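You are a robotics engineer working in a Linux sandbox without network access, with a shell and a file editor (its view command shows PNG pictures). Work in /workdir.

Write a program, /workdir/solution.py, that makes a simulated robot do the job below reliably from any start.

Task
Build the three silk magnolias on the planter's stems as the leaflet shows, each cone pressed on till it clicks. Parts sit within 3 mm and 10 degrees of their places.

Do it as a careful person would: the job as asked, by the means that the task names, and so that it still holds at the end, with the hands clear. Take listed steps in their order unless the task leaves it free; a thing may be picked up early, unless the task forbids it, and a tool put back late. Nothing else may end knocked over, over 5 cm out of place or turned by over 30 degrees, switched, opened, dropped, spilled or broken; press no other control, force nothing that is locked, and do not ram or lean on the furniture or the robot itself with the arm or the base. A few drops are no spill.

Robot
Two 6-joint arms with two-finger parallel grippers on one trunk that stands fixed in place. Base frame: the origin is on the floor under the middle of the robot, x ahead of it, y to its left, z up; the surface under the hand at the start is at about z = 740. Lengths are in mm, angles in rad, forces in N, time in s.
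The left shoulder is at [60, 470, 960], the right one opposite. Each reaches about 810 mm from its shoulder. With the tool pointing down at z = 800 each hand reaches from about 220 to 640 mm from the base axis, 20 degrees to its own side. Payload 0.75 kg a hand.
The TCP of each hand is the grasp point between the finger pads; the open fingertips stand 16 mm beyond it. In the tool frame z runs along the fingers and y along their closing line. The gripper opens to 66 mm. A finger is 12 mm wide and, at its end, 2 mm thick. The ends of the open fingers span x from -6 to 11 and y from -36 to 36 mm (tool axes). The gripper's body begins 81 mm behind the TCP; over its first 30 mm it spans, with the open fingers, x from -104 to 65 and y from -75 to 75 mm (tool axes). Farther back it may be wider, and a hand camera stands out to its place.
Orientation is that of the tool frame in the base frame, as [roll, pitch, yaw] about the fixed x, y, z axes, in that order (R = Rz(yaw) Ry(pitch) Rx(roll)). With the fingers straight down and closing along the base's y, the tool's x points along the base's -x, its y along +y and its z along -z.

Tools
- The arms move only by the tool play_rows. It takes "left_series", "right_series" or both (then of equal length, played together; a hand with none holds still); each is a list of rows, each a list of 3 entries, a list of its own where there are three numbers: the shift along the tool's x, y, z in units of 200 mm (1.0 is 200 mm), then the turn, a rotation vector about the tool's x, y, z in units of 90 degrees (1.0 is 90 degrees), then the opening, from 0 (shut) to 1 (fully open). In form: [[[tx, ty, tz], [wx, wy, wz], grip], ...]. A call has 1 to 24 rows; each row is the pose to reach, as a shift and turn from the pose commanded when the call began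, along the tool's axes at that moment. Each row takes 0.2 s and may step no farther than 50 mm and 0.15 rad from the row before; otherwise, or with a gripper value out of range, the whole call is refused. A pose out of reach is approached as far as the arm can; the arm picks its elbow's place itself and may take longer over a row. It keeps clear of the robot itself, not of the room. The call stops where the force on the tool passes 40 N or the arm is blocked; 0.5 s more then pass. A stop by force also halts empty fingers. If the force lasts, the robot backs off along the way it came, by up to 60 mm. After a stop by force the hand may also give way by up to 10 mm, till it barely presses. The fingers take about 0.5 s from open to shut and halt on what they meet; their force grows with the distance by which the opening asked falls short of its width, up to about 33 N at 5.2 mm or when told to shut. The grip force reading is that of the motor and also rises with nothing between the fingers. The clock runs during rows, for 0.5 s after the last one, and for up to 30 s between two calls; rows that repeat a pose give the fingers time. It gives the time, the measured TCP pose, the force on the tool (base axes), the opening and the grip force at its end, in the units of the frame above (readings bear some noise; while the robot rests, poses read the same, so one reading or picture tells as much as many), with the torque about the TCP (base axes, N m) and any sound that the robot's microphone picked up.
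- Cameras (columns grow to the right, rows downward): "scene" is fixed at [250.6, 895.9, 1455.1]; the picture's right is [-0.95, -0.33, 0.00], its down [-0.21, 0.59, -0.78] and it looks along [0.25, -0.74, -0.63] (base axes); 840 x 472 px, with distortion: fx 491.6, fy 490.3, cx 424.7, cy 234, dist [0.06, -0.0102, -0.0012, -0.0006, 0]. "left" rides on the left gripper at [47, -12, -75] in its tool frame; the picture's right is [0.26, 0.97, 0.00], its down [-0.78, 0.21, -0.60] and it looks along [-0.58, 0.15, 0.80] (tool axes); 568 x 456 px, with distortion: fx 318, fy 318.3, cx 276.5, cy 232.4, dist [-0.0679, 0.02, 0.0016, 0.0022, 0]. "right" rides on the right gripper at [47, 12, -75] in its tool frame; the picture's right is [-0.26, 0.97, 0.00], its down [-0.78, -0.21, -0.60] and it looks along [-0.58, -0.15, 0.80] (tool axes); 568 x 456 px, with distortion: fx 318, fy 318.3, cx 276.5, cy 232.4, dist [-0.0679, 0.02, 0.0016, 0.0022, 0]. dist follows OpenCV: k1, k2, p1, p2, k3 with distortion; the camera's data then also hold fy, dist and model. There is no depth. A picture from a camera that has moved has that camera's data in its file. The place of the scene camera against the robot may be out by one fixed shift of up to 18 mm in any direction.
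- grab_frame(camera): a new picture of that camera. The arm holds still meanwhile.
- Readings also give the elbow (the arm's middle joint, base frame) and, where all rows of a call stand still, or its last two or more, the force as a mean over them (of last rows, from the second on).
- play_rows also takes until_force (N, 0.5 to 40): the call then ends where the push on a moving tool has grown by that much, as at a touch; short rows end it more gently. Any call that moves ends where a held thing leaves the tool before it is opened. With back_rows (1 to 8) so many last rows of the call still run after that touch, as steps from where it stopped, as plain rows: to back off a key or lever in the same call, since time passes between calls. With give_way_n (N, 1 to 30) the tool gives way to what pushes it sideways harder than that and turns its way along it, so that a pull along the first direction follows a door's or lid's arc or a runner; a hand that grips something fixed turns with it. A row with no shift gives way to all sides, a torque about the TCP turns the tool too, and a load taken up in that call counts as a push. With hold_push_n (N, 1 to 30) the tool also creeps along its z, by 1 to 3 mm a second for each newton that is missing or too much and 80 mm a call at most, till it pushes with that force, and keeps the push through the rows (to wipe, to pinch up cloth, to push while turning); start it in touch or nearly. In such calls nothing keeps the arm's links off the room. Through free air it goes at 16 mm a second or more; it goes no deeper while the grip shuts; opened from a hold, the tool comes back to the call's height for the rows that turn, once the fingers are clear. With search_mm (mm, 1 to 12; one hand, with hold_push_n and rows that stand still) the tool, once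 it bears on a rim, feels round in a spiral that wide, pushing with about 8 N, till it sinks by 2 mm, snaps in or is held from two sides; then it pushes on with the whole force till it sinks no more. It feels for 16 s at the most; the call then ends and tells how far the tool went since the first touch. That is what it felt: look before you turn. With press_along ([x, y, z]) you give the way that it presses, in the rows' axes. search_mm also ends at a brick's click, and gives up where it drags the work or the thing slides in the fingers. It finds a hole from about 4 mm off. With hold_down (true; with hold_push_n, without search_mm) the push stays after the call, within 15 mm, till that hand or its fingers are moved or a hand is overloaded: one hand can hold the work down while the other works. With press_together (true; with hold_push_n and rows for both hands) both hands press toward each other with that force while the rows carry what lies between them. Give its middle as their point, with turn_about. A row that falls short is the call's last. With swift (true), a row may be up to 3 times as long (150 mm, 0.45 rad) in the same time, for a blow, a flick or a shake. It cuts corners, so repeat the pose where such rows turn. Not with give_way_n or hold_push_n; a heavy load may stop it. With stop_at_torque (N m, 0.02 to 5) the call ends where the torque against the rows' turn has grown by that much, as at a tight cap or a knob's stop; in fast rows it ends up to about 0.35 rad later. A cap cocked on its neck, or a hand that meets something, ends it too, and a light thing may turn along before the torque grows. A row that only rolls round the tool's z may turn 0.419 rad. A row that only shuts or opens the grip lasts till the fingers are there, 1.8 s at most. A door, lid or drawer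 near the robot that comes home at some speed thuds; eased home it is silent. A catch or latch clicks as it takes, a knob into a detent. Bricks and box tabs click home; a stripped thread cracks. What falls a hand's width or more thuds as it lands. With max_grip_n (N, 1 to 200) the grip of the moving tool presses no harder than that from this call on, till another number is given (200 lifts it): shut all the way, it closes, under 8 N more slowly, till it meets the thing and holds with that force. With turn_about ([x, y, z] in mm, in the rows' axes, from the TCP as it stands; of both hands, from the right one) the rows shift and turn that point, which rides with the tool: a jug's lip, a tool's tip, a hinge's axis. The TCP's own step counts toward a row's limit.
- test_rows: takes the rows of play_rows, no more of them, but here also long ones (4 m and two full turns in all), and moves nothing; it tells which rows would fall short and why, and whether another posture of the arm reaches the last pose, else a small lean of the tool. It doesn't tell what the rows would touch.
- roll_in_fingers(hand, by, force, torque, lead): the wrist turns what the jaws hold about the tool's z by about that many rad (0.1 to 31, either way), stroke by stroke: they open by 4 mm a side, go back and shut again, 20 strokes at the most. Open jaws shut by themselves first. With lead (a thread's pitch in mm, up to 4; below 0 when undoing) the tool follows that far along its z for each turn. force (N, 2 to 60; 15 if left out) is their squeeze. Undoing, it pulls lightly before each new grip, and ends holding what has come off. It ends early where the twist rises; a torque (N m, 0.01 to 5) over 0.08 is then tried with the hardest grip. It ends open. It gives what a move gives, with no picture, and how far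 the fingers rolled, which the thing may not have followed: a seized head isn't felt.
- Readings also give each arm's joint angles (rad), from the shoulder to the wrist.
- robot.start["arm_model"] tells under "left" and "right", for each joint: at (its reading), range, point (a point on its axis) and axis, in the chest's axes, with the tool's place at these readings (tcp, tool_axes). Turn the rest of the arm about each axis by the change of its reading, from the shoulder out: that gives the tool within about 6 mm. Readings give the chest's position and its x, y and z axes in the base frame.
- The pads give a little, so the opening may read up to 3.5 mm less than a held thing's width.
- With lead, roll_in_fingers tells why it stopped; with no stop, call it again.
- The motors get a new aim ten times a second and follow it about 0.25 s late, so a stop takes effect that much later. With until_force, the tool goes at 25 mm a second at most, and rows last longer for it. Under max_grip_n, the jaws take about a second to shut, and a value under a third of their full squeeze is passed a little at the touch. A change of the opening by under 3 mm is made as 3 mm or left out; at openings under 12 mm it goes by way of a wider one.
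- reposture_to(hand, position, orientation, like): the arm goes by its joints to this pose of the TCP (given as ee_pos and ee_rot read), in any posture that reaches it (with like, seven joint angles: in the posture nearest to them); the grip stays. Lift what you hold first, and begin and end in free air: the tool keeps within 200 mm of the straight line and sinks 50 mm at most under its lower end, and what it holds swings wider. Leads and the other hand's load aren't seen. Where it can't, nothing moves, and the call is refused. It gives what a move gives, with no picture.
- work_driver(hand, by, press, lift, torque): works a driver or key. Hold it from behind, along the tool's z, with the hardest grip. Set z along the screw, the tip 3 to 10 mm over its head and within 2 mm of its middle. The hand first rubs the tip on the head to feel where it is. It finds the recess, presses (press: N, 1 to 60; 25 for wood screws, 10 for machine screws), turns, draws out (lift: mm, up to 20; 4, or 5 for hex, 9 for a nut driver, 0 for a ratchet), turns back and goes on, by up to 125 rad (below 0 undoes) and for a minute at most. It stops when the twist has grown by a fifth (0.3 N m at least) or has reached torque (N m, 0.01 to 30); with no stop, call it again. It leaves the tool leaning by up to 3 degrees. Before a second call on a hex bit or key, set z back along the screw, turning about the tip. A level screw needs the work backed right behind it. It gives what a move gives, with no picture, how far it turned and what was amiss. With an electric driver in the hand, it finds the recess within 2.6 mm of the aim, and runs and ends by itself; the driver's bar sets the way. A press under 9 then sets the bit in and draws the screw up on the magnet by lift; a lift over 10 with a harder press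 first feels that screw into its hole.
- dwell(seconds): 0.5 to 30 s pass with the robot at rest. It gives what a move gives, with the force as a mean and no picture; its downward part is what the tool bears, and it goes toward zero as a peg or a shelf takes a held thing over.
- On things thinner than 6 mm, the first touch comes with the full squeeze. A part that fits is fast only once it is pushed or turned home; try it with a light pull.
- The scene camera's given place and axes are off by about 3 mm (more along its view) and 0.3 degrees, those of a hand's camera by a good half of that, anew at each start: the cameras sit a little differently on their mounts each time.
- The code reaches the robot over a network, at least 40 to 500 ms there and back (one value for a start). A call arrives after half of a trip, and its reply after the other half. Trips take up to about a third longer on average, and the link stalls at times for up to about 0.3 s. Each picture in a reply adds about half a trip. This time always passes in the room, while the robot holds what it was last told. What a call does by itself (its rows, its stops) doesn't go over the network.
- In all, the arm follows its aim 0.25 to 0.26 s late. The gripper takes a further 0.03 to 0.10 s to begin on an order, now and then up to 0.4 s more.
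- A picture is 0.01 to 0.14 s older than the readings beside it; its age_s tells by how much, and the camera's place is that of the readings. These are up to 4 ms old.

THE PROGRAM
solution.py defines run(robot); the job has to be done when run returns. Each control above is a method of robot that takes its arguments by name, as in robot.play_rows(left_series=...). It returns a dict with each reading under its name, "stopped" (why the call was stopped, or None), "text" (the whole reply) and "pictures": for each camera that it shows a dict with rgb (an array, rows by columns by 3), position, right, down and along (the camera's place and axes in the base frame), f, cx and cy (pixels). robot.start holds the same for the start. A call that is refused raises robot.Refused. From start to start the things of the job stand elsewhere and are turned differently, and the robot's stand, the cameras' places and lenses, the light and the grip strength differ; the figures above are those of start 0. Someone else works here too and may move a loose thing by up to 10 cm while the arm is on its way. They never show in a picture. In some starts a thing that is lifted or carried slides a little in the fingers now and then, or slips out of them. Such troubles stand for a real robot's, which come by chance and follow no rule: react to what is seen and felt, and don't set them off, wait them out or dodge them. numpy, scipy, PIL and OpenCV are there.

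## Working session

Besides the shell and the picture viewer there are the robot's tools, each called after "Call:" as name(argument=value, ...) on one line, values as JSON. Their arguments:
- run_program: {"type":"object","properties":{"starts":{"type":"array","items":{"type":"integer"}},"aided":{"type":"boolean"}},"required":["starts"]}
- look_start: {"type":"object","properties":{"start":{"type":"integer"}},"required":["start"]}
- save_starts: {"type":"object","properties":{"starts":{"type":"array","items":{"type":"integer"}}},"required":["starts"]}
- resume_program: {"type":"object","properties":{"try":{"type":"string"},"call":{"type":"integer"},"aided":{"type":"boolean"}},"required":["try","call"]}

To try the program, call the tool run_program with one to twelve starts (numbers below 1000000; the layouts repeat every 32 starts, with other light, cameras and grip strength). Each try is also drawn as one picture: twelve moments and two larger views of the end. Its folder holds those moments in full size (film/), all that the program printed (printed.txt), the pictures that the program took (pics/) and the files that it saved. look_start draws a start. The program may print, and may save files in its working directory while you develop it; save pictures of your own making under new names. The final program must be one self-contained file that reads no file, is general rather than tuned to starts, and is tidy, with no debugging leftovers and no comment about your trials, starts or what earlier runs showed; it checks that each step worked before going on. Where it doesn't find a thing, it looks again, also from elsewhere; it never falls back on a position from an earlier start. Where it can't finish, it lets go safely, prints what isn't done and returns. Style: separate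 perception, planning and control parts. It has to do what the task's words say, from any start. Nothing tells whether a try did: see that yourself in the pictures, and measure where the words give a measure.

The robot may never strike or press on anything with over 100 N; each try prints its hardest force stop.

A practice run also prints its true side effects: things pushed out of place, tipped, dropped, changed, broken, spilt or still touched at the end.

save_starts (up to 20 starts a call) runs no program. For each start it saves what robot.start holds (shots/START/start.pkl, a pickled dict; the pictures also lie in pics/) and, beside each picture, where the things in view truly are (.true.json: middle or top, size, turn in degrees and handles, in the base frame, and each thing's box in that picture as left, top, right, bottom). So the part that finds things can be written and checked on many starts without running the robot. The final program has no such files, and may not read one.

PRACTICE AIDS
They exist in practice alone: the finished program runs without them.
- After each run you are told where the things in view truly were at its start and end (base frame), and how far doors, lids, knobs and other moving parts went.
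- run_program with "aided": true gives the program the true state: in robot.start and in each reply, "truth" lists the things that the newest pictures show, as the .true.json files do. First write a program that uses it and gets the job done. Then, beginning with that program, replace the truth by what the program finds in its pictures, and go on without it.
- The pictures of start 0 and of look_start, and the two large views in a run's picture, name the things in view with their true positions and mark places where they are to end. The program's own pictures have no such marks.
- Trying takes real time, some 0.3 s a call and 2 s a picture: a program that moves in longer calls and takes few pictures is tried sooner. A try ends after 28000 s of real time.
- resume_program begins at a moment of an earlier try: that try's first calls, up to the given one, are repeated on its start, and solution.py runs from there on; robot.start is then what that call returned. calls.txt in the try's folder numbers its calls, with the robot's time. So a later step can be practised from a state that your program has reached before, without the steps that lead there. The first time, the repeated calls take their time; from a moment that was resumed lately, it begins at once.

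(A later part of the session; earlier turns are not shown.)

```bash
cd /workdir && cat src/60_arm.py src/70_job.py
```

```text
# =============================================================================
# Control: the arms
# =============================================================================

FULL_OPENING = 66.0


class Trouble(Exception):
    """A step did not go as planned; the caller may look again and retry."""


class Stopped(Trouble):
    """The robot ended a move early."""


class OutOfReach(Trouble):
    """A move was not begun, as the arm could not have made it."""


class JointLag:
    """Learns how far each soft joint trails its command: a sag under load plus friction."""

    SAG = np.array([0.0, -2.9, -3.0, -3.0, -3.0, 0.0]) * 1e-3       # rad per N m
    FRICTION = np.array([2.2, 6.5, 5.5, 3.2, 5.0, 3.0]) * 1e-3      # rad, without load
    FRICTION_GROWTH = np.array([0.0, 0.16, 0.22, 0.0, 0.0, 0.0])    # per N m

    def __init__(self):
        prior = np.array([1 / 1.0e-3, 1 / 2.5e-3]) ** 2
        self.normal = np.tile(np.diag(prior), (6, 1, 1))
        self.moment = prior * np.stack([self.SAG, self.FRICTION], -1)

    def _terms(self, load, direction):
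        return np.stack([load, direction * (1 + self.FRICTION_GROWTH * abs(load))], -1)

    def predict(self, load, direction):
        factors = np.linalg.solve(self.normal, self.moment[..., None])[..., 0]
        return (self._terms(load, direction) * factors).sum(-1)

    def learn(self, load, direction, lag, moved):
        terms = self._terms(load, direction)
        miss = lag - self.predict(load, direction)
        weight = moved / (2e-3 ** 2 + miss ** 2)
        self.normal += weight[:, None, None] * terms[:, :, None] * terms[:, None, :]
        self.moment += (weight * lag)[:, None] * terms


class Arm:
    """One arm, driven in true joint angles: readings plus the calibrated offsets."""

    COMPLIANCE = np.array([4.0, 2.9, 3.0, 10.0, 10.0, 10.0]) * 1e-6     # rad per N mm
    HEAVY = np.array([0, 1, 1, 0, 0, 0])    # the joints that bear the arm's weight

    def __init__(self, robot, side):
        self.robot, self.side = robot, side
        self.mount = Mount(side, robot.start)
        self.nominal = self.mount.nominal
        self.lag = JointLag()
        self.direction = np.ones(6)     # in which each joint moved last
        self.force = np.zeros(3)        # that the hand is told to exert
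        self.opening = FULL_OPENING
        self.heard = ""                 # the sounds so far
        self._read(robot.start)
        self.command = self.reading.copy()
        self.anchored = False           # whether the command that the robot holds is known exactly

    @property
    def q(self):
        return self.reading + self.mount.offsets

    @property
    def pose(self):
        return self.mount.chain.forward(self.q)

    def _read(self, reply):
        self.reply = reply
        self.reading = self.nominal.inverse(*read_pose(reply, self.side))
        self.width = reply[self.side + "_grip_width"]
        self.heard += str(reply.get("heard") or "")

    def _call(self, name, **arguments):
        try:
            self._read(getattr(self.robot, name)(**arguments))
        except self.robot.Refused as refusal:
            raise Trouble(f"the {self.side} arm refused a move: {refusal}") from None

    def anchor(self):
        """Sets the commanded pose outright, a little above where the hand is."""
        command = np.clip(self.reading - [0, 0.03, 0, 0, 0, 0], STOP_LOW + 0.02, STOP_HIGH - 0.02)
        position, axes = self.nominal.forward(command)
        self._call("reposture_to", hand=self.side, position=position.tolist(),
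                   orientation=Rotation.from_matrix(axes).as_euler("xyz").tolist(),
                   like=np.insert(command, 2, 0.0).tolist())
        self.command, self.force, self.anchored = command, np.zeros(3), True

    def play(self, commands, opening=None, swift=False):
        """Sends joint commands as rows of tool poses."""
        self.opening = self.opening if opening is None else opening
        commands = self._subdivide(np.clip(commands, STOP_LOW, STOP_HIGH), 3 if swift else 1)
        for first in range(0, len(commands), 24):
            batch = commands[first:first + 24]
            origin, frame = self.nominal.forward(self.command)
            positions, axes = self.nominal.forward(batch)
            shifts, turns = (positions - origin) @ frame / 200, log_rot(frame.T @ axes) / (np.pi / 2)
            rows = [[*pair, self.opening / FULL_OPENING] for pair in zip(shifts.tolist(), turns.tolist())]
            self._call("play_rows", swift=swift, **{self.side + "_series": rows})
            self.command = batch[-1]
            stopped = self.reply["stopped"]
            if stopped or "out of reach" in self.reply["text"]:
                self.command = self.reading + (0.0 if stopped else self._lead(self.q))
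                self.force, self.anchored = np.zeros(3), False
                raise Stopped(f"the {self.side} arm was stopped: {stopped or 'out of reach'}")

    def _span(self, a, b, count=8):
        """The tool's greatest shift and turn in one of `count` equal steps between two postures."""
        positions, axes = self.nominal.forward(np.linspace(a, b, count + 1))
        return (np.linalg.norm(np.diff(positions, axis=0), axis=1).max(),
                np.linalg.norm(log_rot(np.swapaxes(axes[:-1], 1, 2) @ axes[1:]), axis=1).max())

    def _subdivide(self, commands, stretch):
        out = [self.command]
        for command in commands:
            count = 1
            while (np.divide(self._span(out[-1], command, count), stretch) > (49, 0.147)).any():
                count += 1
            out.extend(np.linspace(out[-1], command, count + 1)[1:])
        return np.array(out[1:])

    def _preload(self, q):
        """How far the commands lead the joints for the hand to exert its force."""
        position, axes = self.mount.chain.forward(q)
        return self.COMPLIANCE * (self.force @ self.mount.chain.jacobian(q, position + axes @ PAD))

    def _lead(self, q):
        """How far the commands must lead the joints for them to get to q, the way they are going."""
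        return self.lag.predict(self.nominal.gravity_load(q), self.direction)

    def follow(self, path, opening=None, swift=False, insist=False):
        """Moves through true joint postures, one a row, leading each joint by its lag.

        Joints that need not move keep their command, so that their friction holds them.
        To `insist` is to go on from the last command where the heavy joints have fallen short of it."""
        began = turning_point = self.q
        command, commands, was_going = self.command - self._preload(began), [], self.direction
        shortfall = np.maximum(was_going * (command - self.reading - self._lead(began)), 0) * insist * self.HEAVY
        for q in path:
            moving = abs(q - turning_point) > 5e-4
            self.direction = np.where(moving, np.sign(q - turning_point), self.direction)
            turning_point = np.where(moving, q, turning_point)
            lead = self._lead(q) + shortfall * was_going * (self.direction == was_going)
            command = np.where(moving, q - self.mount.offsets + lead, command)
            commands.append(command + self._preload(q))
        self.play(commands + commands[-1:], opening, swift)

    def learn_lag(self, began):
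        """Learns from a move through free air."""
        if self.anchored:
            self.lag.learn(self.nominal.gravity_load(self.q), self.direction, self.command - self.reading,
                           (self.q - began) * self.direction > 0.01)

    def push(self, force):
        """Has the hand exert this force (N) on what it holds, from now on."""
        before, self.force = self._preload(self.q), np.array(force, float)
        self.play([self.command + share * (self._preload(self.q) - before) for share in (0.5, 1.0, 1.0)])

    def grip(self, opening):
        self.play([self.command], opening)

    def look(self):
        picture = self.robot.grab_frame(camera=self.side)["pictures"][self.side]
        self.mount.compare(picture, *read_pose(self.reply, self.side))
        view = View(picture, self.mount, self.width)
        self.reading = view.reading
        return view

    def posture(self, position, axes):
        q = self.mount.chain.inverse(position, axes)
        if joint_margin(q) < -0.03:
            raise OutOfReach(f"a pose is out of the {self.side} arm's reach")
        return q

    def glide(self, postures, pace=1.0, opening=None):
        """Moves straight in joint space through the postures, easing in and out.

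        It goes slowly where the elbow is nearly stretched, as friction reads as a great force there."""
        path = [self.q]
        for goal in postures:
            start = path[-1]
            shares = np.linspace(0, 1, 41)
            stretched = np.clip(1.5 - (start + shares[1:, None] * (goal - start))[:, 2], 0, 1)
            rows = np.maximum(max(np.divide(self._span(start, goal), (55, 0.3))) * 8 * (1 + stretched),
                              abs(goal - start)[2] / 0.16 * (1 + 2 * stretched)) / pace / 40
            rows = np.r_[0, np.cumsum(rows + 1e-6)]
            count = int(np.ceil(rows[-1])) + 1
            even = np.linspace(0.4, rows[-1] - 0.4, count - 1) if rows[-1] > 1 else [rows[-1] / 2]
            path.extend(start + share * (goal - start) for share in np.interp([*even, rows[-1]], rows, shares))
        path.insert(-1, 0.2 * path[-2] + 0.8 * path[-1])
        self.follow(path[1:], opening, swift=True)
        self.learn_lag(path[0])

    def travel(self, room, goal, opening=None, load=None):
        """Goes to a posture by a route that is clear of everything."""
        if not self.anchored:
            self.anchor()
        route = find_route(self.mount.chain, room, self.q, goal, max(opening or 0, self.width), load)
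        if route is None:
            raise Trouble(f"there is no clear route for the {self.side} arm")
        self.glide(route, 1.0 if load is None else 0.75, opening)

    def slide(self, position, axes, step=12.0, opening=None, free=False, insist=False):
        """Moves the hand along a straight line; `free` tells that it touches nothing on the way."""
        began, (start, start_axes) = self.q, self.pose
        twist = log_rot(axes @ start_axes.T)
        count = int(max(np.linalg.norm(position - start), 100 * np.linalg.norm(twist)) / step) + 1
        shares = np.r_[np.arange(1, count) / count, 1 - 0.3 / count, 1.0][:, None]
        path = self.mount.chain.inverse(start + shares * (position - start), rot_vec(shares * twist) @ start_axes)
        if (joint_margin(path).min() < min(joint_margin(began), 0) - 0.08
                or abs(np.diff(path, axis=0, prepend=[began])).max() > 0.5):
            raise OutOfReach(f"a line is out of the {self.side} arm's reach")
        self.follow(path, opening, insist=insist)
        if free:
            self.learn_lag(began)

    def trim(self, point, target, across, height, tries):
        """Brings a point (in tool axes) onto a target by small steps.

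        The wrist joints do the level part, as they step finest; the shoulder sets the height."""
        def damped(slopes, miss):
            return np.linalg.solve(slopes.T @ slopes + 100 * np.eye(len(miss)), slopes.T @ miss)

        for _ in range(tries):
            position, axes = self.pose
            miss = target - position - axes @ point
            if np.linalg.norm(miss[:2]) < across and abs(miss[2]) < height:
                break
            slopes, step = self.mount.chain.jacobian(self.q, target - miss), np.zeros(6)
            step[3:5] = damped(slopes[:2, 3:5], miss[:2])
            if abs(miss[2] - slopes[2] @ step) > height:
                step[[1, 3, 4]] = damped(slopes[:, [1, 3, 4]], miss)
            self.follow([self.q + 0.9 * step], insist=True)

    def sink(self, depth, force=0.0):
        """Lowers the hand by the shoulder alone, which keeps it from straying sideways: by `depth`,
        and by as much more as makes it bear with `force` on whatever it meets there."""
        lever = -self.mount.chain.jacobian(self.q, self.pose[0])[2, 1]
        step = np.eye(6)[1] * (depth / lever + 1.3 * force * lever * self.COMPLIANCE[1])
        self.follow([self.q + share * step for share in (0.25, 0.5, 0.75, 1.0)], insist=True)


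# =============================================================================
# Control: the job
# =============================================================================

class Job:
    MOST_TROUBLES = 25
    MOST_STEPS = 70
    MOST_SHIFTS = 7

    def __init__(self, robot):
        self.scene = Scene()
        self.arms = {side: Arm(robot, side) for side in SIDES}
        self.hands = {side: Hand(arm, self.scene, self.chains) for side, arm in self.arms.items()}
        self.lookouts = None
        self.planter_in_doubt = False
        self.shifts = 0

    def chains(self):
        return {side: arm.mount.chain for side, arm in self.arms.items()}

    def use(self, side):
        """The hand that is to work; the other one is parked."""
        for other in SIDES:
            if other != side:
                self.hands[other].park()
        return self.hands[side]

    # ---- looking

    def survey(self):
        """Looks over the table with each hand, calibrates the arms, and finds the planter and the parts."""
        views = {}
        for side, arm in self.arms.items():
            arm.anchor()
            arm.glide([lookout(side, *REST)], 1.5, FULL_OPENING)
        for side, arm in self.arms.items():
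            views[side] = []
            for values in SURVEY:
                arm.glide([lookout(side, *values)], 1.2)
                views[side].append(arm.look())
            arm.glide([lookout(side, 400, 25, 1080, -120, -25), lookout(side, *REST)], 1.5)
            balance_colours(arm.mount, views[side])
        sightings = Sightings(views["left"] + views["right"])
        calibrate([arm.mount for arm in self.arms.values()], sightings)
        self.lookouts = Lookouts({side: views[side][0] for side in SIDES})
        self.scene.planter = find_planter(sightings.views)
        if self.scene.planter is None:
            raise Trouble("the planter is not to be seen")
        for view in sightings.views:
            self.scene.ground.add_view(view, self.scene.planter)
        self.scene.note_parts(sightings.parts())
        self.seek_parts(sightings)

    def look_at(self, points, weights, eyes):
        """Takes the picture that shows most of the points, from none of the places in `eyes`."""
        side, posture, seen, eye = self.lookouts.best(self.scene, points, weights, eyes)
        eyes.append(eye)
        self.use(side).withdraw()
        self.arms[side].travel(Room(self.scene), posture, FULL_OPENING)
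        view = self.arms[side].look()
        self.scene.ground.add_view(view, self.scene.planter)
        self.scene.forget_gone(view)
        return view, seen

    def seek_parts(self, sightings, pictures=10):
        """Looks where the table has been seen least, till no part is missing."""
        ground, eyes = self.scene.ground, []
        for _ in range(pictures):
            for place in sightings.unconfirmed(self.scene.loose):
                ground.doubt(place, 20, 40.0)
            if not self.scene.missing():
                return
            points, weights = ground.wanted_points()
            sightings.add(self.look_at(points, weights, eyes)[0])
            self.scene.note_parts(sightings.parts())

    def measure_planter(self):
        """Measures the planter afresh, with all that lies round it."""
        scene, eyes, sightings = self.scene, [], Sightings()
        points = scene.planter.foot + level_grid((-180, -75), (181, 76), 30.0, Planter.SOIL[2]).reshape(-1, 3) @ scene.planter.axes.T
        weights = np.ones(len(points))
        for count in range(10):
            view, seen = self.look_at(points, weights, eyes)
            weights[seen] *= 0.5
            sightings.add(view)
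            planter = find_planter(sightings.views, scene.planter) if count >= 3 else None
            if planter:
                scene.planter = replace(planter, confirmed=True)
                scene.note_parts(sightings.parts())
                for hand in self.hands.values():
                    hand.pin_errors.clear()
                self.planter_in_doubt = False
                return
        raise Trouble("the planter is not to be seen")

    # ---- working

    def work(self):
        troubles, known_missing = 0, self.scene.missing()
        for _ in range(self.MOST_STEPS):
            step = None
            try:
                self.recover()
                if self.planter_in_doubt:
                    self.measure_planter()
                if self.scene.missing() - known_missing:
                    self.seek_parts(Sightings())
                known_missing = self.scene.missing()
                step = Strategy(self.scene, self.chains()).next_step(self.shifts < self.MOST_SHIFTS)
                if step is None:
                    return
                hand = self.use(step.side)
                if isinstance(step, Shift):
                    self.shifts += 1
                    self.planter_in_doubt = True
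                    hand.shift(step)
                else:
                    hand.carry_out(step)
            except Trouble as trouble:
                print(trouble)
                troubles += 1
                self.planter_in_doubt |= isinstance(trouble, PinLost)
                if isinstance(step, Move) and not isinstance(trouble, Surprise):
                    step.part.mishaps.append(step)
                if troubles > self.MOST_TROUBLES:
                    return

    def recover(self):
        """Frees the hands after a step that went wrong: whatever they still hold is laid down."""
        for hand in self.hands.values():
            if hand.hold and hand.arm.width < hand.hold.part.kind.width - 6:
                self.scene.ground.doubt(hand.held.middle, 150, 10.0)
                hand.release()
            hand.withdraw()
            if hand.hold:
                move = hand.planner.set_down(hand.move)
                if move is None:
                    raise Trouble(f"there is no place to lay the {hand.hold.part}")
                hand.lay(move)

    def finish(self):
        """Lets go, takes the hands away and tells what is left undone."""
        for _ in range(3):
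            try:
                self.recover()
                for hand in self.hands.values():
                    hand.park()
                break
            except Trouble as trouble:
                print(trouble)
        if self.scene.planter is None:
            print("Not done: none of the flowers is built.")
            return
        for stem in STEMS:
            wanted = self.scene.planter.wanted(stem)
            if wanted:
                print(f"Not done: stem {stem + 2} still lacks:", ", ".join(map(str, wanted)))


def run(robot):
    job = Job(robot)
    try:
        job.survey()
        job.work()
    except Trouble as trouble:
        print(trouble)
    job.finish()
```

```bash
cd /workdir && cat src/30_parts.py
```

```text
# =============================================================================
# Perception: the parts
# =============================================================================

@dataclass(frozen=True)
class Kind:
    name: str
    radius: float       # of the whole part, seen from above
    height: float       # of the whole part as it lies on the table
    hub: float          # the length of its hub, which is what it adds to a stem
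    width: float        # between the fingers
    tips: float         # how high over the table the fingertips stay when they take it
    lobes: int          # its leaves or petals
    notch: float = 0.0  # the radius between two lobes
    brim: float = 0.0   # the height of the lobes' outline


LEAF = Kind("leaf pair", 59.0, 12.0, 12.0, 13.0, 3.3, 2, 12.0, 5.0)
WIDE = Kind("wide petal ring", 55.0, 23.0, 12.0, 13.0, 3.7, 6, 44.0, 20.0)
NARROW = Kind("narrow petal ring", 41.0, 32.0, 12.0, 13.0, 4.5, 6, 31.0, 25.0)
STAMEN = Kind("stamen ring", 12.0, 10.0, 10.0, 22.0, 0.7, 0)
CONE = Kind("cone", 13.0, 16.0, 24.0, 15.5, 1.5, 0)
LAYERS = (LEAF, WIDE, NARROW, STAMEN, CONE)
HOLE_RADIUS = 3.6
CONE_BODY = lathe([(8.0, 0), (7.9, 12), (7.2, 16), (6.0, 19), (4.25, 21.5), (2.6, 23.2), (0.7, 24)])
CONE_REST = deg(92)         # a cone's lean from upright as it lies


@dataclass(eq=False)
class Part:
    kind: Kind
    pink: bool
    origin: np.ndarray      # the lower mouth of its hole
    axes: np.ndarray        # z runs up its hole, x to the tip of a leaf or petal
    relays: int = 0         # how often it has been laid elsewhere
    mishaps: list = field(default_factory=list)     # the moves that have failed on it

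    @classmethod
    def lying(cls, kind, pink, middle, yaw):
        if kind is not CONE:
            return cls(kind, pink, np.array([*middle[:2], TABLE]), rot_z(yaw))
        axes = rot_z(yaw) @ rot_y(CONE_REST)
        return cls(kind, pink, np.array([*middle[:2], TABLE + 8]) - 12 * axes[:, 2], axes)

    @property
    def middle(self):
        return self.origin + self.axes[:, 2] * self.kind.hub / 2

    @property
    def yaw(self):
        return bearing(self.axes[:, 2 if self.kind is CONE else 0])

    @property
    def sort(self):
        return self.kind, self.pink

    def __str__(self):
        return ("pink " if self.pink else "") + self.kind.name


@dataclass(eq=False)
class Hole:
    """The hole in a part's hub, as one picture shows it."""
    view: View
    pixel: np.ndarray
    kind: Kind
    pink: bool

    @property
    def place(self):
        return self.view.camera.at_height(self.pixel, TABLE + self.kind.hub)


def fit_hole(view, centre):
    """The middle of a lying hub's hole near `centre`, or None."""
    scale = view.scale(centre)
    fit = fit_outlines([view], lambda v: [Outline(centre + circle(32) * v[2] + [v[0], v[1], 0], darkness)],
                       [0, 0, HOLE_RADIUS], [3, 3, 1], (max(2.5, 1.5 * scale), 2, 1.5), 2.0)
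    if fit.share < (0.7 if scale < 1.5 else 0.4) or fit.tried < 18 or not 2.7 < fit.values[2] < 4.4:
        return None
    return centre + [*fit.values[:2], 0]


def find_hole_centres(view, low=WORK_LOW, high=WORK_HIGH, rise=11.5):
    """The middles of the round dark holes that a picture shows between two corners of the table."""
    grid = level_grid(low, high, 1.0, TABLE + rise)
    light = cv2.GaussianBlur(view.tints(grid)[0], (5, 5), 0.7)
    ring = np.min([np.roll(light, step, (0, 1)) for step in np.round(circle(12)[:, :2] * 5.1).astype(int)], 0)
    depth = np.nan_to_num(ring - light)
    peaks = grid[(depth > 0.4) & (depth == ndimage.maximum_filter(depth, 7))]
    centres = [fit_hole(view, peak) for peak in peaks[good_sight(view.camera.origin, peaks)]]
    return [centre for centre in centres if centre is not None]


def name_hub(view, centre):
    """Tells from the colours round a hole which part it belongs to: (kind, is it pink) or None."""
    def share(test, radius, rise):
        tints = view.tints(centre + circle(48) * radius + UP * rise)
        seen = np.isfinite(tints[0])
        return test(tints)[seen].mean() if seen.sum() >= 14 else np.nan

    if share(is_yellow, 5.5, 0) > 0.7:
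        return (STAMEN, False) if share(is_yellow, 22, -10) < 0.3 else None
    if not share(lambda t: (t[1] < 0.13) & (t[2] < -0.24), 5.1, 0) > 0.6:
        return None
    for test, pink in ((is_pink, True), (is_cream, False)):
        if share(test, 22, -5) > 0.75:
            wide, narrow = share(test, 45, 2), share(test, 45, 20)
            if wide > 0.8:
                return (WIDE, pink) if share(test, 64, 8) < 0.5 else None
            return (NARROW, pink) if narrow < 0.3 and wide < 0.6 else None
    leafy = 0.08 < share(is_green, 38, -6) < 0.5 and share(is_wood, 22, -12) > 0.25
    return (LEAF, False) if leafy else None


def find_holes(view):
    """All hub holes that a picture shows on the table."""
    named = [(view.camera.project(centre), name_hub(view, centre)) for centre in find_hole_centres(view)]
    return [Hole(view, pixel, *name) for pixel, name in named if name]


def find_turn(views, part):
    """How far the lobes that the pictures show are turned about the part's z from its x,
    and how well they match the outline (1 at best)."""
    kind = part.kind
    angles = np.arange(360) * np.pi / 180
    radii = np.linspace(max(kind.notch - 2, 24), kind.radius + 2, 12)[:, None]
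    points = part.origin + (radii[..., None] * heading(angles) + UP * kind.brim) @ part.axes.T
    test = is_leaf if kind is LEAF else is_pink if part.pink else is_cream
    votes = np.array([np.where(np.isfinite(tints[0]), 2.0 * test(tints) - 1, 0)
                      for tints in (view.tints(points) for view in views)])
    across = wrap(angles, 2 * np.pi / kind.lobes) / min(np.pi / kind.lobes, deg(25 if kind is LEAF else 30))
    edge = kind.notch + (kind.radius - kind.notch) * np.sqrt(np.maximum(1 - across ** 2, 0))
    pattern = np.tanh((edge - radii) / 2)
    match = np.fft.irfft(np.fft.rfft(votes.sum(0)) * np.conj(np.fft.rfft(pattern))).sum(0)
    match = ndimage.gaussian_filter1d(match, 1.5, mode="wrap")
    return wrap(angles[np.argmax(match)], 2 * np.pi / kind.lobes), match.max() / max(abs(votes).sum(), 1200)


def find_green_spots(view):
    """Where a picture shows something green of a cone's size on the bare table."""
    grid = level_grid(WORK_LOW, WORK_HIGH, 1.5, TABLE + 8)
    labels, _ = ndimage.label(ndimage.binary_opening(is_green(view.tints(grid)), iterations=2))
    spots = []
    for k, box in enumerate(ndimage.find_objects(labels)):
        cells = grid[box][labels[box] == k + 1]
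        middle = cells.mean(0)
        around = view.tints(middle + circle(24) * 19)
        if (80 < len(cells) < 290 and np.linalg.norm(cells - middle, axis=1).max() < 19
                and good_sight(view.camera.origin, middle)
                and is_wood(around).mean() > 0.45 and is_green(around).mean() < 0.1):
            spots.append(middle)
    return spots


def fit_cone(views, middle):
    """The lying cone near `middle`, or None."""
    def model(values):
        cone = Part.lying(CONE, False, values, values[2])
        return [Outline(cone.origin + CONE_BODY @ cone.axes.T, greenness)]

    reach = max(5, 3.5 * max(view.scale(middle) for view in views))
    fits = [fit_outlines(views, model, [*middle[:2], yaw], [2, 2, 0.6], (reach, reach, reach / 2, 3, 2), 2.0, 3.0)
            for yaw in np.arange(12) * np.pi / 6]
    best = max(fits, key=lambda fit: fit.found)
    return Part.lying(CONE, False, best.values, best.values[2]) if best.share > 0.35 and best.found > 15 else None


def clusters(items, keys, gate):
    """Sorts items into groups whose keys lie close together."""
    if len(items) < 2:
        return [[item] for item in items]
    labels = fclusterdata(keys, gate, "distance", method="average")
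    return [[item for item, own in zip(items, labels) if own == label] for label in np.unique(labels)]


def group_holes(holes, gate):
    """Sorts sightings into groups that seem to show the same part."""
    return clusters(holes, [[*hole.place[:2], 1000 * LAYERS.index(hole.kind), 1000 * hole.pink] for hole in holes], gate)


class Sightings:
    """What a series of pictures shows of the parts that lie on the table."""

    def __init__(self, views=()):
        self.views, self.unasked, self.holes, self.spots = [], [], [], []
        for view in views:
            self.add(view)

    def add(self, view):
        self.views.append(view)
        self.unasked.append(view)
        self.holes.extend(find_holes(view))
        self.spots.extend((view, view.camera.project(spot)) for spot in find_green_spots(view))

    def unconfirmed(self, parts):
        """Where pictures not asked about before seem to show a part other than the given ones."""
        places = [hole.place for hole in self.holes if hole.view in self.unasked]
        places += [view.camera.at_height(pixel, TABLE + 8) for view, pixel in self.spots if view in self.unasked]
        self.unasked = []
        return [place for place in places
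                if all(np.linalg.norm((place - part.middle)[:2]) > max(part.kind.radius, 15) for part in parts)]

    def parts(self):
        """The parts on which two or more pictures agree, the surest first."""
        found = []
        for group in group_holes(self.holes, 6):
            part = Part.lying(group[0].kind, group[0].pink, np.median([hole.place for hole in group], 0), 0.0)
            if part.kind.lobes:
                part.axes = rot_z(find_turn([hole.view for hole in group], part)[0])
            found.append((len(group), part))
        spots = [(view, view.camera.at_height(pixel, TABLE + 8)) for view, pixel in self.spots]
        for group in clusters(spots, [place for _, place in spots], 8):
            if len(group) > 1:
                views, places = zip(*group)
                found.append((len(group), fit_cone(views, np.mean(places, 0))))
        return [part for count, part in sorted(found, key=lambda pair: -pair[0]) if count > 1 and part]


def refind(view, part):
    """A lying part as a close picture shows it, or None if it isn't at its place."""
    if part.kind is CONE:
        middle = part.middle
        for _ in range(4):
            grid = level_grid(middle - 17, middle + 17, 1.0, TABLE + 8)
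            green = is_green(view.tints(grid)) & (np.linalg.norm(grid - middle, axis=2) < 17)
            middle = grid[green].mean(0) if green.sum() > 30 else middle
        return fit_cone([view], middle)
    for centre in find_hole_centres(view, part.middle - 13, part.middle + 13, part.kind.hub):
        if np.linalg.norm((centre - part.middle)[:2]) < 6:
            found = Part.lying(part.kind, part.pink, centre, part.yaw)
            twist, match = find_turn([view], found) if part.kind.lobes else (0.0, 0.0)
            return Part.lying(part.kind, part.pink, centre, part.yaw + twist) if match > 0.35 else found
    return None


def is_gone(view, part):
    """Whether a picture shows the bare table at a part's place."""
    return is_wood(view.tints(part.middle + circle(12) * 5)).mean() > 0.9


# =============================================================================
# Perception: a part between the fingers
# =============================================================================

PAD = np.array([0.0, 0.0, 10.0])        # the point between the pads that is set on a part's axis


@dataclass
class Hold:
    """How a part sits in the hand: its origin and axes in the tool's axes."""
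    part: Part
    origin: np.ndarray
    axes: np.ndarray
    measured: bool = False

    @classmethod
    def of(cls, part, position, axes):
        inward = np.swapaxes(axes, -1, -2)
        return cls(part, turn(inward, part.origin - position), inward @ part.axes)

    def hand_pose(self, origin, axes):
        """The tool pose that gives the part this pose."""
        tool = axes @ np.swapaxes(self.axes, -1, -2)
        return origin - turn(tool, self.origin), tool

    def part_at(self, position, axes):
        return Part(self.part.kind, self.part.pink, position + axes @ self.origin, axes @ self.axes)

    def centred(self, in_line):
        """The hold once the closing fingers have pushed the part to their middle, and maybe into line."""
        lengthwise = unit(self.axes[:, 2] * [1, 0, 1])
        axes = rot_vec(np.cross(self.axes[:, 2], lengthwise) * in_line) @ self.axes
        middle = (self.origin + self.axes[:, 2] * self.part.kind.hub / 2) * [1, 0, 1]
        return Hold(self.part, middle - axes[:, 2] * self.part.kind.hub / 2, axes)

    def slid(self, shift, pitch):
        """The hold after the part has shifted, and has swung about the closing line."""
        return Hold(self.part, PAD + shift + rot_y(pitch) @ (self.origin - PAD), rot_y(pitch) @ self.axes, True)

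    @property
    def top(self):
        return self.origin + self.axes[:, 2] * self.part.kind.hub

    def balls(self):
        """Balls (x, y, z, radius) in tool axes that cover the part."""
        kind = self.part.kind
        rim = circle(2 if kind is LEAF else 10) * max(kind.radius - 14, 0) + UP * (kind.brim or kind.hub / 2)
        points = np.concatenate([rim, rim * [0.5, 0.5, 0.6]])
        return np.c_[self.origin + points @ self.axes.T, np.full(len(points), 16.0)]


def held_outlines(part):
    """The edges of a part that show while it is between the fingers."""
    if part.kind is CONE:
        return [Outline(part.origin + CONE_BODY @ part.axes.T)]

    def rim(radius, height):
        return part.origin + lathe([(radius, height)], 32) @ part.axes.T

    def through(height):
        def shown(view, points):
            eye, points = ((p - part.origin) @ part.axes for p in (view.camera.origin, points))
            crossing = eye + (points - eye) * (height - eye[2]) / (points[:, 2:] - eye[2])
            return np.hypot(crossing[:, 0], crossing[:, 1]) < HOLE_RADIUS
        return shown

    top, bottom = part.kind.hub, 1.0
    return [Outline(rim(9.05 if part.kind is STAMEN else 7.05, top)),
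            Outline(rim(HOLE_RADIUS, top), None, through(bottom)),
            Outline(rim(HOLE_RADIUS, bottom), None, through(top))]


def fit_hold(view, hold):
    """How a part sits in the fingers now, or None if the picture doesn't show it there."""
    away = unit((PAD - view.mount.place) * [1, 0, 1])
    ways = np.array([np.cross([0, 1, 0], away), [0, 1, 0], away])

    def slid(values):
        return hold.slid(values[:3] @ ways, values[3])

    def fit(up, depth, pitch):
        return fit_outlines([view], lambda values: held_outlines(slid(values).part_at(*view.hand)),
                            [up, 0, depth, pitch], leeway, (5, 3, 2, 2), 2.0, 3.0)

    cone, aslant = hold.part.kind is CONE, abs(away @ hold.axes[:, 2]) < np.cos(deg(30))
    if cone or aslant:      # the outline then tells little of the distance, and a cone's little of its swing
        leeway, depths, pitches = [1.5, 0.5, 0.05, 0.01 if cone else 0.02], [0], [0]
    else:
        leeway, depths, pitches = [1.5, 0.7, 1.5, 0.05], [0, 4], [-0.12, 0, 0.12]
    best = fit(0, 0, 0)
    if best.share < (0.6 if cone else 0.7):
        best = max([best, *(fit(*guess) for guess in product((-5, -2.5, 0, 2.5, 5), depths, pitches))],
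                   key=lambda f: f.found * (1 - 0.015 * np.linalg.norm(f.values * [1, 1, 1, 40])))
    if best.share < (0.35 if cone else 0.5):
        return hold if cone or aslant else None
    change = ways @ (slid(best.values).top - hold.top)
    return hold if hold.measured and (abs(change) < [0.7, 0.7, 3.0]).all() else slid(best.values)


def lobe_edges(view, part):
    """The edges that run outward on a part's lobes, by radius and degree."""
    kind = part.kind
    radii = np.linspace(16, kind.radius + 2, 24)[:, None, None]
    tints = view.tints(part.origin + (radii * circle(360) + UP * kind.brim * (radii / kind.radius) ** 2) @ part.axes.T)
    edges = np.tanh(np.linalg.norm(np.roll(tints, 1, 2) - np.roll(tints, -1, 2), axis=0) / 0.15)
    seen = ndimage.minimum_filter(np.isfinite(edges), (3, 15), mode=("nearest", "wrap"))
    edges = np.nan_to_num(edges)
    return seen * (edges - ndimage.uniform_filter1d(edges, 15, mode="wrap"))


def find_spin(before, after):
    """How far a part's lobes have turned against its supposed pose between two glances (picture, part),
    and how well they then match."""
    first, second = lobe_edges(*before), lobe_edges(*after)
    match = np.fft.irfft(np.fft.rfft(second) * np.conj(np.fft.rfft(first))).sum(0)
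    match /= np.sqrt((first ** 2).sum() * (second ** 2).sum()) + 1e-9
    steps = np.arange(-29, 30)
    return deg(steps[np.argmax(match[steps])]), match[steps].max()


def find_yaw_on_pin(glances):
    """The yaw of a part on its pin in the last of some glances (picture, supposed part).

    Its outline tells, unless it lies on petals of its own colour: then it is followed from the first glance."""
    view, part = glances[-1]
    spins = [find_spin(*pair) for pair in zip(glances, glances[1:])]
    if spins and all(match > 0.2 for _, match in spins):
        return part.yaw + sum(spin for spin, _ in spins)
    return part.yaw + find_turn([view], part)[0]
```

```bash
cd /workdir && cat tr.py spins.py dev.py exp/rec.py; python3 spins.py 'runs/019_*' 2>&1 | tail -80
```

```text
import sys,re,glob
pat=sys.argv[2] if len(sys.argv)>2 else ''
n=int(sys.argv[3]) if len(sys.argv)>3 else 6
after=int(sys.argv[4]) if len(sys.argv)>4 else 0
for f in sorted(glob.glob(f'runs/{sys.argv[1]}/notes.txt')):
    L=[re.sub(r'array\(|\)|  +',lambda m:' ' if m[0][0]==' ' else '',l.rstrip())[:150] for l in open(f)]
    for i,l in enumerate(L):
        if ('PRINT' in l or 'CRASH' in l) and re.search(pat,l):
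            j=max([k for k in range(i) if 'MOVE' in L[k] or 'SHIFT' in L[k]] or [0])
            print('--',f.split('/')[1]); print('\n'.join([L[j]]+[x for x in L[max(j+1,i-n):i+1+after] if 'EVENT stopped' not in x]))
import re,glob,sys,pickle,numpy as np
for d in sorted(sum([glob.glob(f'runs/{g}') for g in sys.argv[1:]],[])):
    L=pickle.load(open(d+'/log.pkl','rb')); notes=[(int(l.split()[0]),l.strip()) for l in open(d+'/notes.txt') if l[0].isdigit()]
    pl=None; last={}
    for i,(n,k,r) in enumerate(L):
        if n!='grab_frame' or not r.get('truth'): continue
        for t in r['truth']:
            if t['name']=='stem planter': pl=t
        if not pl: continue
        a=np.radians(pl['yaw']); ax=np.array([np.cos(a),np.sin(a)])
        for t in r['truth']:
            h={'leaf pair':861,'wide petal ring':878,'narrow petal ring':895}.get(t['name'])
            if not h: continue
            for s in (-1,0,1):
                if np.linalg.norm(np.array(t['centre'][:2])-pl['centre'][:2]-124*s*ax)<4 and abs(t['centre'][2]-h-45*(s==0))<2.5:
                    p=180 if h==861 else 60; e=(t['yaw']-pl['yaw']+p/2)%p-p/2; key=(t['name'][:4],s)
                    if key in last and abs(e-last[key][1])>2.5:
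                        j=last[key][0]; mv=[l for q,l in notes if q<=i and ('MOVE' in l or 'SHIFT' in l)][-1]
                        print(d[5:],key,'%d..%d'%(j,i),'%.0f->%.0f'%(last[key][1],e),mv.split('MOVE')[-1][:60])
                    last[key]=(i,e)
    print(d[5:],'END',{k[0][0]+str(k[1]):int(v[1]) for k,v in last.items()})
import os,glob,pickle,json,sys,time
exec(''.join(open(f).read() for f in sorted(glob.glob('/workdir/src/*.py'))))
np.set_printoptions(precision=2,suppress=True,linewidth=200)
def start(s): return pickle.load(open(f'/workdir/shots/{s%32}/start.pkl','rb'))
def truth(s):
    T={}
    for c in ('scene','left','right'):
        for t in json.load(open(f'/workdir/shots/{s%32}/pics/000_{c}.true.json'))['things']: T[(t['name'],tuple(t['centre']))]=t
    return list(T.values())
def save(name,rgb): cv2.imwrite('/workdir/v/'+name+'.png',np.ascontiguousarray(rgb[...,::-1] if rgb.ndim==3 else rgb))
def tile(ims,cols):
    ims=[np.dstack([i]*3) if i.ndim==2 else i for i in ims]
    H=max(i.shape[0] for i in ims);W=max(i.shape[1] for i in ims)
    ims=[cv2.copyMakeBorder(i.astype(np.uint8),0,H-i.shape[0],0,W-i.shape[1],0) for i in ims]
    while len(ims)%cols: ims.append(np.zeros_like(ims[0]))
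    return np.vstack([np.hstack(ims[i:i+cols]) for i in range(0,len(ims),cols)])
def picture(run,L,i):
    s=L[i][1]['camera']; p=dict(L[i][2]['pictures'][s])
    if 'rgb' not in p: p['rgb']=cv2.imread(sorted(glob.glob(f'/workdir/runs/{run}/pics/*.png'),key=lambda f:int(os.path.basename(f).split('_')[0]))[3+sum(l[0]=='grab_frame' for l in L[:i])])[...,::-1].copy()
    return p
def load(run,which=None):
    """log, mounts, {index: View} (the survey and the given indices)"""
    L=pickle.load(open(glob.glob(f'/workdir/runs/{run}/log.pkl')[0],'rb')); M={s:Mount(s,L[0][2]) for s in SIDES}; V={}; n_=0
    for i,(n,k,d) in enumerate(L):
        if n in('play_rows','start','reposture_to','dwell') and 'refused' not in d: last=d
        if n=='grab_frame' and k['camera']!='scene':
            s=k['camera']; M[s].compare(d['pictures'][s],*read_pose(last,s)); n_+=1
            if n_<=18 or which is None or i in which:
                v=V[i]=View(picture(run,L,i),M[s],last[s+'_grip_width']); v.last=last; v.index=i; v.truth=d.get('truth')
    for s in SIDES: balance_colours(M[s],[v for v in V.values() if v.mount.side==s][:9])
    if os.path.exists(f'/workdir/runs/{run}/state.pkl'):
        S=pickle.load(open(f'/workdir/runs/{run}/state.pkl','rb'))[0]
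        if S:
            for s in SIDES: M[s].errors=S[min(S)]['errors'][s]
    for v in V.values(): v.locate()
    return L,M,V
def state(run): return pickle.load(open(f'/workdir/runs/{run}/state.pkl','rb'))
KINDS={k.name:k for k in LAYERS}
def crop(v,p,r=60,z=3):
    c=v.camera.project(np.array(p,float)); M_=np.array([[z,0,z*(r-c[0])],[0,z,z*(r-c[1])]],float)
    return cv2.warpAffine(np.asarray(v.picture['rgb']),M_,(2*r*z,2*r*z),flags=cv2.INTER_CUBIC)
def show_logs(x): return np.clip(np.exp(np.nan_to_num(x))-6,0,255).astype(np.uint8)
import os
def align(G,s):
    """rigid 2D transform truth->map"""
    T=[t for t in truth(s) if 'ring' in t['name'] or 'leaf ' in t['name']]
    P=np.array([np.mean([h.place[:2] for h in g],0) for g in G if len(g)>2]); TP=np.array([min(T,key=lambda t:np.linalg.norm(p-t['centre'][:2]))['centre'][:2] for p in P])
    ok=np.linalg.norm(P-TP,axis=1)<20; P,TP=P[ok],TP[ok]
    a,b=TP-TP.mean(0),P-P.mean(0); ang=np.arctan2((a[:,0]*b[:,1]-a[:,1]*b[:,0]).sum(),(a*b).sum()); R=rot_z(ang)[:2,:2]
    f=lambda p:(np.array(p)[...,:2]-TP.mean(0))@R.T+P.mean(0)
    return f,ang,(f(TP)-P).std()
import pickle as _pickle, traceback as _tb
np.set_printoptions(precision=2,suppress=True,linewidth=200)
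class Rec:
    """dev only: logs every call"""
    def __init__(s,robot): s._r=robot; s.start=robot.start; s.Refused=robot.Refused; s.log=[('start',{},s.strip(robot.start))]; s.truth=None
    def strip(s,d): return {**d,'pictures':{c:{k:v for k,v in p.items() if k!='rgb'} for c,p in d.get('pictures',{}).items()}}
    def __getattr__(s,name):
        f=getattr(s._r,name)
        def g(**k):
            try: d=f(**k)
            except s.Refused as e: s.log.append((name,k,{'refused':str(e)})); raise
            s.log.append((name,k,s.strip(d)))
            if name=='grab_frame': s.truth=d.get('truth')
            else: s.t=d.get('t')
            if d.get('stopped') or d.get('heard'): note('EVENT',d.get('stopped'),d.get('heard'))
            return d
        return g
    def dump(s): _pickle.dump(s.log,open('log.pkl','wb'))
_R=None; _J=None; _S={}
def note(*a): open('notes.txt','a').write('%d %.0f '%(len(_R.log)-1,getattr(_R,'t',0) or 0)+' '.join(map(str,a))+'\n')
def _wrap(owner,name,after=None,before=None):
    g=globals(); f=g[name] if owner is None else getattr(owner,name)
    def w(*a,**k):
        if before: before(*a,**k)
        r=f(*a,**k)
        if after: after(r,*a,**k)
        return r
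    g.__setitem__(name,w) if owner is None else setattr(owner,name,w)
def _near(p):
    T=[t for t in (_R.truth or []) if p.kind.name in t['name']]
    if not T: return ''
    t=min(T,key=lambda t:np.linalg.norm(t['centre']-p.middle))
    return 'TRUE d%s yaw%.0f tilt%s'%(np.round(t['centre']-p.middle),np.degrees(wrap(deg(t['yaw'])-p.yaw,2*np.pi/(p.kind.lobes or 1))),t['tilt'])
def _state():
    _S[len(_R.log)-1]=dict(errors={s:a.mount.errors.copy() for s,a in _J.arms.items()},planter=(_J.scene.planter.pose.copy(),dict(_J.scene.planter.layers)),loose=[(p.kind.name,p.pink,p.origin,p.axes) for p in _J.scene.loose],wood=np.packbits(_J.scene.ground.wood),known=np.packbits(_J.scene.ground.known))
_H={}
def _fh(r,v,h):
    _H[len(_R.log)-1]=(h.part.kind.name,h.part.pink,h.origin,h.axes)
    note('  hold',None if r is None else (np.round(r.origin+r.axes[:,2]*r.part.kind.hub/2-h.origin-h.axes[:,2]*h.part.kind.hub/2,1),'%.1f'%np.degrees(log_rot(r.axes@h.axes.T)[1])),'w',_J.arms[v.mount.side].width,_near((r or h).part_at(*v.hand)))
_wrap(None,'fit_hold',_fh)
_wrap(None,'refind',lambda r,v,p:note('  refind',r and (np.round(r.middle-p.middle,1)[:2],'%.0f'%np.degrees(wrap(r.yaw-p.yaw))),_near(r or p)))
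_wrap(None,'find_pin_through_hole',lambda r,v,e:note('  pin',None if r is None else np.round(r-e,1)[:2]))
_wrap(None,'find_pin_over_stamens',lambda r,v,e:note('  pinS',None if r is None else np.round(r-e,1)[:2]))
_wrap(None,'find_yaw_on_pin',lambda r,g:note('  turn %.0f'%np.degrees(wrap(r-g[-1][1].yaw)),['%.0f (%.2f)'%(np.degrees(a),b) for a,b in (find_spin(*p) for p in zip(g,g[1:]))],_near(g[-1][1])))
_wrap(None,'calibrate',lambda r,*a:note('calibrated',len(r),np.percentile(r,[50,90])))
_wrap(None,'find_planter',lambda r,v,b=None:note('planter',len(v),r and r.pose,r and r.fit(v).found,r and '%.2f'%r.fit(v).share,[(t['centre'],t['yaw'],t['tilt']) for t in _R.truth or [] if t['name']=='stem planter']))
_wrap(Hand,'carry_out',None,lambda h,m:(_state(),note('MOVE',m.part,np.round(m.part.middle[:2]),m.side,np.degrees([m.azimuth,m.tilt]),'->',m.stem if m.stem is not None else np.round(m.goal.middle[:2]),'%.1f'%m.cost)))
_wrap(Hand,'shift',lambda r,h,s:note('  shifted',h.scene.planter.pose),lambda h,s:(_state(),note('SHIFT',s.side,s.stem,s.way,h.scene.planter.pose,s.poses[-1])))
_wrap(Hand,'lower',lambda r,h,o,a:note('  lower',np.round(h.held.origin-o,1)))
_wrap(Hand,'enter',lambda r,h,s,a:note('  entered',np.round(h.held.origin-h.tip(s),1),'pinerr',h.pin_errors.get(s)))
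_wrap(Arm,'sink',lambda r,a,d,f=0:f and note('  sink',np.round(_J.hands[a.side].held.origin-_J.hands[a.side].tip(_J.hands[a.side].move.stem),1),'elbow %.2f'%a.q[2]))
_wrap(Arm,'push',lambda r,a,f:note('  push',f[2],np.round(a.pose[0]+a.pose[1]@PAD,1),a.reply[a.side+'_wrist_force']))
_wrap(Job,'look_at',lambda r,j,*a:note('look',r[0].mount.side,np.round(r[0].camera.origin),'missing',[(k.name,p,n) for (k,p),n in j.scene.missing().items()]))
_print=print
def print(*a): note('PRINT',*a); _print(len(_R.log)-1,*a)
_wrap(Arm,'grip',lambda r,a,o:o==0 and note('  grip',a.width,np.round(a.pose[0]+a.pose[1]@PAD,1)))
def _job(r,j,robot):
    global _J; _J=j
_wrap(Job,'__init__',_job)
_run=run
def run(robot):
    global _R
    _R=Rec(robot)
    try: _run(_R); note('END')
    except Exception: note('CRASH',_tb.format_exc()); raise
    finally: _R.dump(); _pickle.dump((_S,_H),open('state.pkl','wb'))
```

```bash
cd /workdir && export OMP_NUM_THREADS=1 OPENBLAS_NUM_THREADS=1; python3 spins.py '019_*' 2>&1 | cut -c1-170 | tail -60; grep -h "turn" runs/019_start{5,21,23,30,3,13}/notes.txt | grep "(" | cut -c1-140 | head -60
```

```text
019_start11 ('wide', -1) 204..213 -5->-2  wide petal ring [662. 335.] left [310.  40.] -> -1 4.1
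019_start11 ('narr', 1) 296..299 -2->-6  narrow petal ring [ 327. -323.] right [230.  25.] -> -1 0.4
019_start11 ('wide', 1) 296..299 -1->-4  narrow petal ring [ 327. -323.] right [230.  25.] -> -1 0.4
019_start11 ('narr', 1) 299..306 -6->0  narrow petal ring [ 327. -323.] right [230.  25.] -> -1 0.4
019_start11 END {'l1': -3, 'l-1': -1, 'l0': 0, 'w-1': -1, 'w1': -4, 'w0': 0, 'n1': -2, 'n-1': 1, 'n0': 1}
019_start13 ('narr', 1) 283..286 1->9  narrow petal ring [ 431. -224.] right [260.  35.] -> -1 1.5
019_start13 ('narr', 1) 286..295 9->15  narrow petal ring [ 431. -224.] right [260.  35.] -> -1 1.5
019_start13 ('narr', 1) 295..298 15->20  narrow petal ring [ 431. -224.] right [260.  35.] -> -1 1.5
019_start13 ('wide', 1) 295..298 1->4  narrow petal ring [ 431. -224.] right [260.  35.] -> -1 1.5
019_start13 ('narr', 1) 298..307 20->11  narrow petal ring [ 431. -224.] right [260.  35.] -> -1 1.5
019_start13 ('narr', 1) 307..310 11->14  narrow petal ring [ 431. -224.] right [260.  35.] -> -1 1.5
019_start13 ('narr', 1) 310..318 14->7  narrow petal ring [ 431. -224.] right [260.  35.] -> -1 1.5
019_start13 ('narr', 0) 359..366 1->-4  pink narrow petal ring [396. -39.] left [305.  25.] -> 0 0.
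019_start13 ('narr', 0) 366..369 -4->-1  stamen ring [343. 460.] left [180.  25.] -> 1 0.5
019_start13 END {'l-1': -1, 'l1': 4, 'l0': 1, 'w-1': 1, 'w1': 5, 'w0': 1, 'n-1': 1, 'n1': 7, 'n0': 0}
019_start14 END {'l-1': -1, 'l1': -1}
019_start21 ('narr', -1) 389..398 0->4  narrow petal ring [ 372. -129.] left [335.  30.] -> 1 1.4
019_start21 ('narr', 0) 443..453 3->-1  pink narrow petal ring [382. -96.] left [15. 30.] -> 0 1.0
019_start21 ('narr', 0) 456..463 -1->-5  pink narrow petal ring [382. -96.] left [15. 30.] -> 0 1.0
019_start21 ('narr', 0) 466..473 -4->-10  pink narrow petal ring [382. -96.] left [15. 30.] -> 0 1.0
019_start21 END {'l1': 1, 'l-1': 0, 'l0': -1, 'w-1': 0, 'w1': 1, 'w0': 1, 'n1': 0, 'n-1': 4, 'n0': -10}
019_start23 ('narr', -1) 203..210 2->-7  narrow petal ring [ 374. -112.] left [310.  30.] -> 1 1.0
019_start23 END {'l-1': -2, 'l1': 2, 'w-1': -2, 'w1': -1, 'n-1': -7, 'n1': -2}
019_start3 ('wide', 1) 390..398 -5->1  narrow petal ring [ 343. -257.] right [220.  25.] -> -1 0.5
019_start3 ('narr', 1) 390..398 -3->7  narrow petal ring [ 343. -257.] right [220.  25.] -> -1 0.5
019_start3 ('leaf', 1) 390..398 1->5  narrow petal ring [ 343. -257.] right [220.  25.] -> -1 0.5
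019_start3 ('narr', -1) 440..443 0->-3  narrow petal ring [368. 111.] left [285.  35.] -> 1 1.8
019_start3 ('narr', -1) 443..452 -3->6  narrow petal ring [368. 111.] left [285.  35.] -> 1 1.8
019_start3 ('narr', -1) 452..455 6->10  narrow petal ring [368. 111.] left [285.  35.] -> 1 1.8
019_start3 ('narr', -1) 729..753 11->8  cone [ 452. -198.] right [180.  20.] -> [410. -40.] 7.6
019_start3 END {'l1': 5, 'l-1': 0, 'l0': 1, 'w-1': 0, 'w1': 1, 'w0': 1, 'n1': 7, 'n-1': 8, 'n0': 0}
019_start30 ('narr', 0) 406..409 0->-3  pink narrow petal ring [395. -84.] left [260.  35.] -> 0 2.
019_start30 ('narr', 0) 409..417 -3->-12  pink narrow petal ring [395. -84.] left [260.  35.] -> 0 2.
019_start30 ('narr', 0) 417..420 -12->-7  stamen ring [470. 335.] left [355.  25.] -> 1 0.5
019_start30 END {'l-1': 1, 'l0': 2, 'w-1': -2, 'w0': 3, 'n-1': 1, 'n0': -7}
019_start5 ('narr', -1) 338..346 -1->-13  narrow petal ring [ 355. -173.] right [200.  25.] -> -1 0.5
019_start5 ('narr', 0) 437..444 0->7  pink narrow petal ring [ 381. -131.] left [275.  30.] -> 0 
019_start5 END {'l-1': 2, 'l1': 0, 'l0': 1, 'w-1': -2, 'w1': 1, 'w0': 0, 'n-1': -13, 'n1': 1, 'n0': 7}
338 581   turn 12 ['0 (0.42)', '-2 (0.09)'] TRUE d[ 1.  2. 10.] yaw-1 tilt0
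349 595   turn 3 ['0 (0.07)', '1 (0.07)'] TRUE d[ 1.  2. 10.] yaw-13 tilt0
390 667   turn 3 ['0 (0.55)', '3 (0.22)'] TRUE d[-1.  3. 10.] yaw1 tilt0
437 743   turn -7 ['0 (0.57)', '1 (0.14)'] TRUE d[-0.  1. 10.] yaw0 tilt0
447 754   turn -2 ['-1 (0.20)', '0 (0.13)'] TRUE d[-1.  1. 10.] yaw7 tilt0
362 655   turn 0 ['0 (0.62)', '0 (0.26)'] TRUE d[-1.  2. 10.] yaw-1 tilt0
389 700   turn -4 ['0 (0.56)', '0 (0.09)'] TRUE d[ 2.  2. 10.] yaw-1 tilt0
401 713   turn -3 ['0 (0.12)', '0 (0.08)'] TRUE d[ 1.  2. 10.] yaw3 tilt0
443 784   turn 8 ['0 (0.42)', '2 (0.10)'] TRUE d[ 1.  1. 10.] yaw2 tilt0
456 798   turn 5 ['3 (0.29)', '2 (0.23)'] TRUE d[ 2.  1. 10.] yaw-2 tilt0
466 810   turn 6 ['2 (0.22)', '0 (0.18)'] TRUE d[ 2.  1. 10.] yaw-5 tilt0
476 823   turn 5 ['1 (0.21)', '-1 (0.18)'] TRUE d[ 2.  1. 10.] yaw-11 tilt0
203 446   turn 9 ['0 (0.37)', '2 (0.17)'] TRUE d[-1.  1. 10.] yaw2 tilt0
213 460   turn 1 ['-1 (0.23)', '2 (0.27)'] TRUE d[ 0.  1. 10.] yaw-7 tilt0
243 517   turn -1 ['0 (0.49)', '-1 (0.10)'] TRUE d[-2.  1. 10.] yaw-1 tilt0
325 563   turn -2 ['-1 (0.39)', '-1 (0.22)'] TRUE d[-7. -3. 10.] yaw0 tilt0
369 640   turn -1 ['0 (0.59)', '3 (0.09)'] TRUE d[-8. -4. -2.] yaw-0 tilt0
409 705   turn 11 ['0 (0.38)', '-3 (0.18)'] TRUE d[-7. -5. 10.] yaw-3 tilt0
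420 718   turn 4 ['3 (0.17)', '6 (0.23)'] TRUE d[-6. -5. 10.] yaw-7 tilt0
390 698   turn -10 ['-1 (0.47)', '-1 (0.16)'] TRUE d[-3. -1. 10.] yaw-3 tilt0
401 710   turn 1 ['0 (0.21)', '1 (0.15)'] TRUE d[-3. -1. 10.] yaw6 tilt0
443 780   turn -6 ['0 (0.25)', '-12 (0.03)'] TRUE d[-0. -3. 10.] yaw-3 tilt0
455 794   turn -1 ['4 (0.09)', '-10 (0.05)'] TRUE d[-0. -2. 10.] yaw10 tilt0
494 844   turn 0 ['0 (0.38)', '-1 (0.14)'] TRUE d[-2. -2. 10.] yaw1 tilt0
259 528   turn -4 ['0 (0.40)', '-1 (0.11)'] TRUE d[ 6.  0. 10.] yaw-1 tilt0
286 574   turn -5 ['0 (0.34)', '7 (0.08)'] TRUE d[ 2.  1. 10.] yaw8 tilt0
298 591   turn 11 ['4 (0.08)', '7 (0.09)'] TRUE d[ 1.  1. 10.] yaw19 tilt0
310 609   turn 12 ['0 (0.11)', '3 (0.06)'] TRUE d[ 2.  1. 10.] yaw13 tilt0
321 625   turn 12 ['6 (0.18)', '-2 (0.15)'] TRUE d[ 2.  1. 10.] yaw6 tilt0
359 696   turn 4 ['0 (0.33)', '-1 (0.13)'] TRUE d[ 4. -2. 10.] yaw0 tilt0
369 709   turn 1 ['1 (0.13)', '4 (0.14)'] TRUE d[ 4. -2. 10.] yaw-1 tilt0
```

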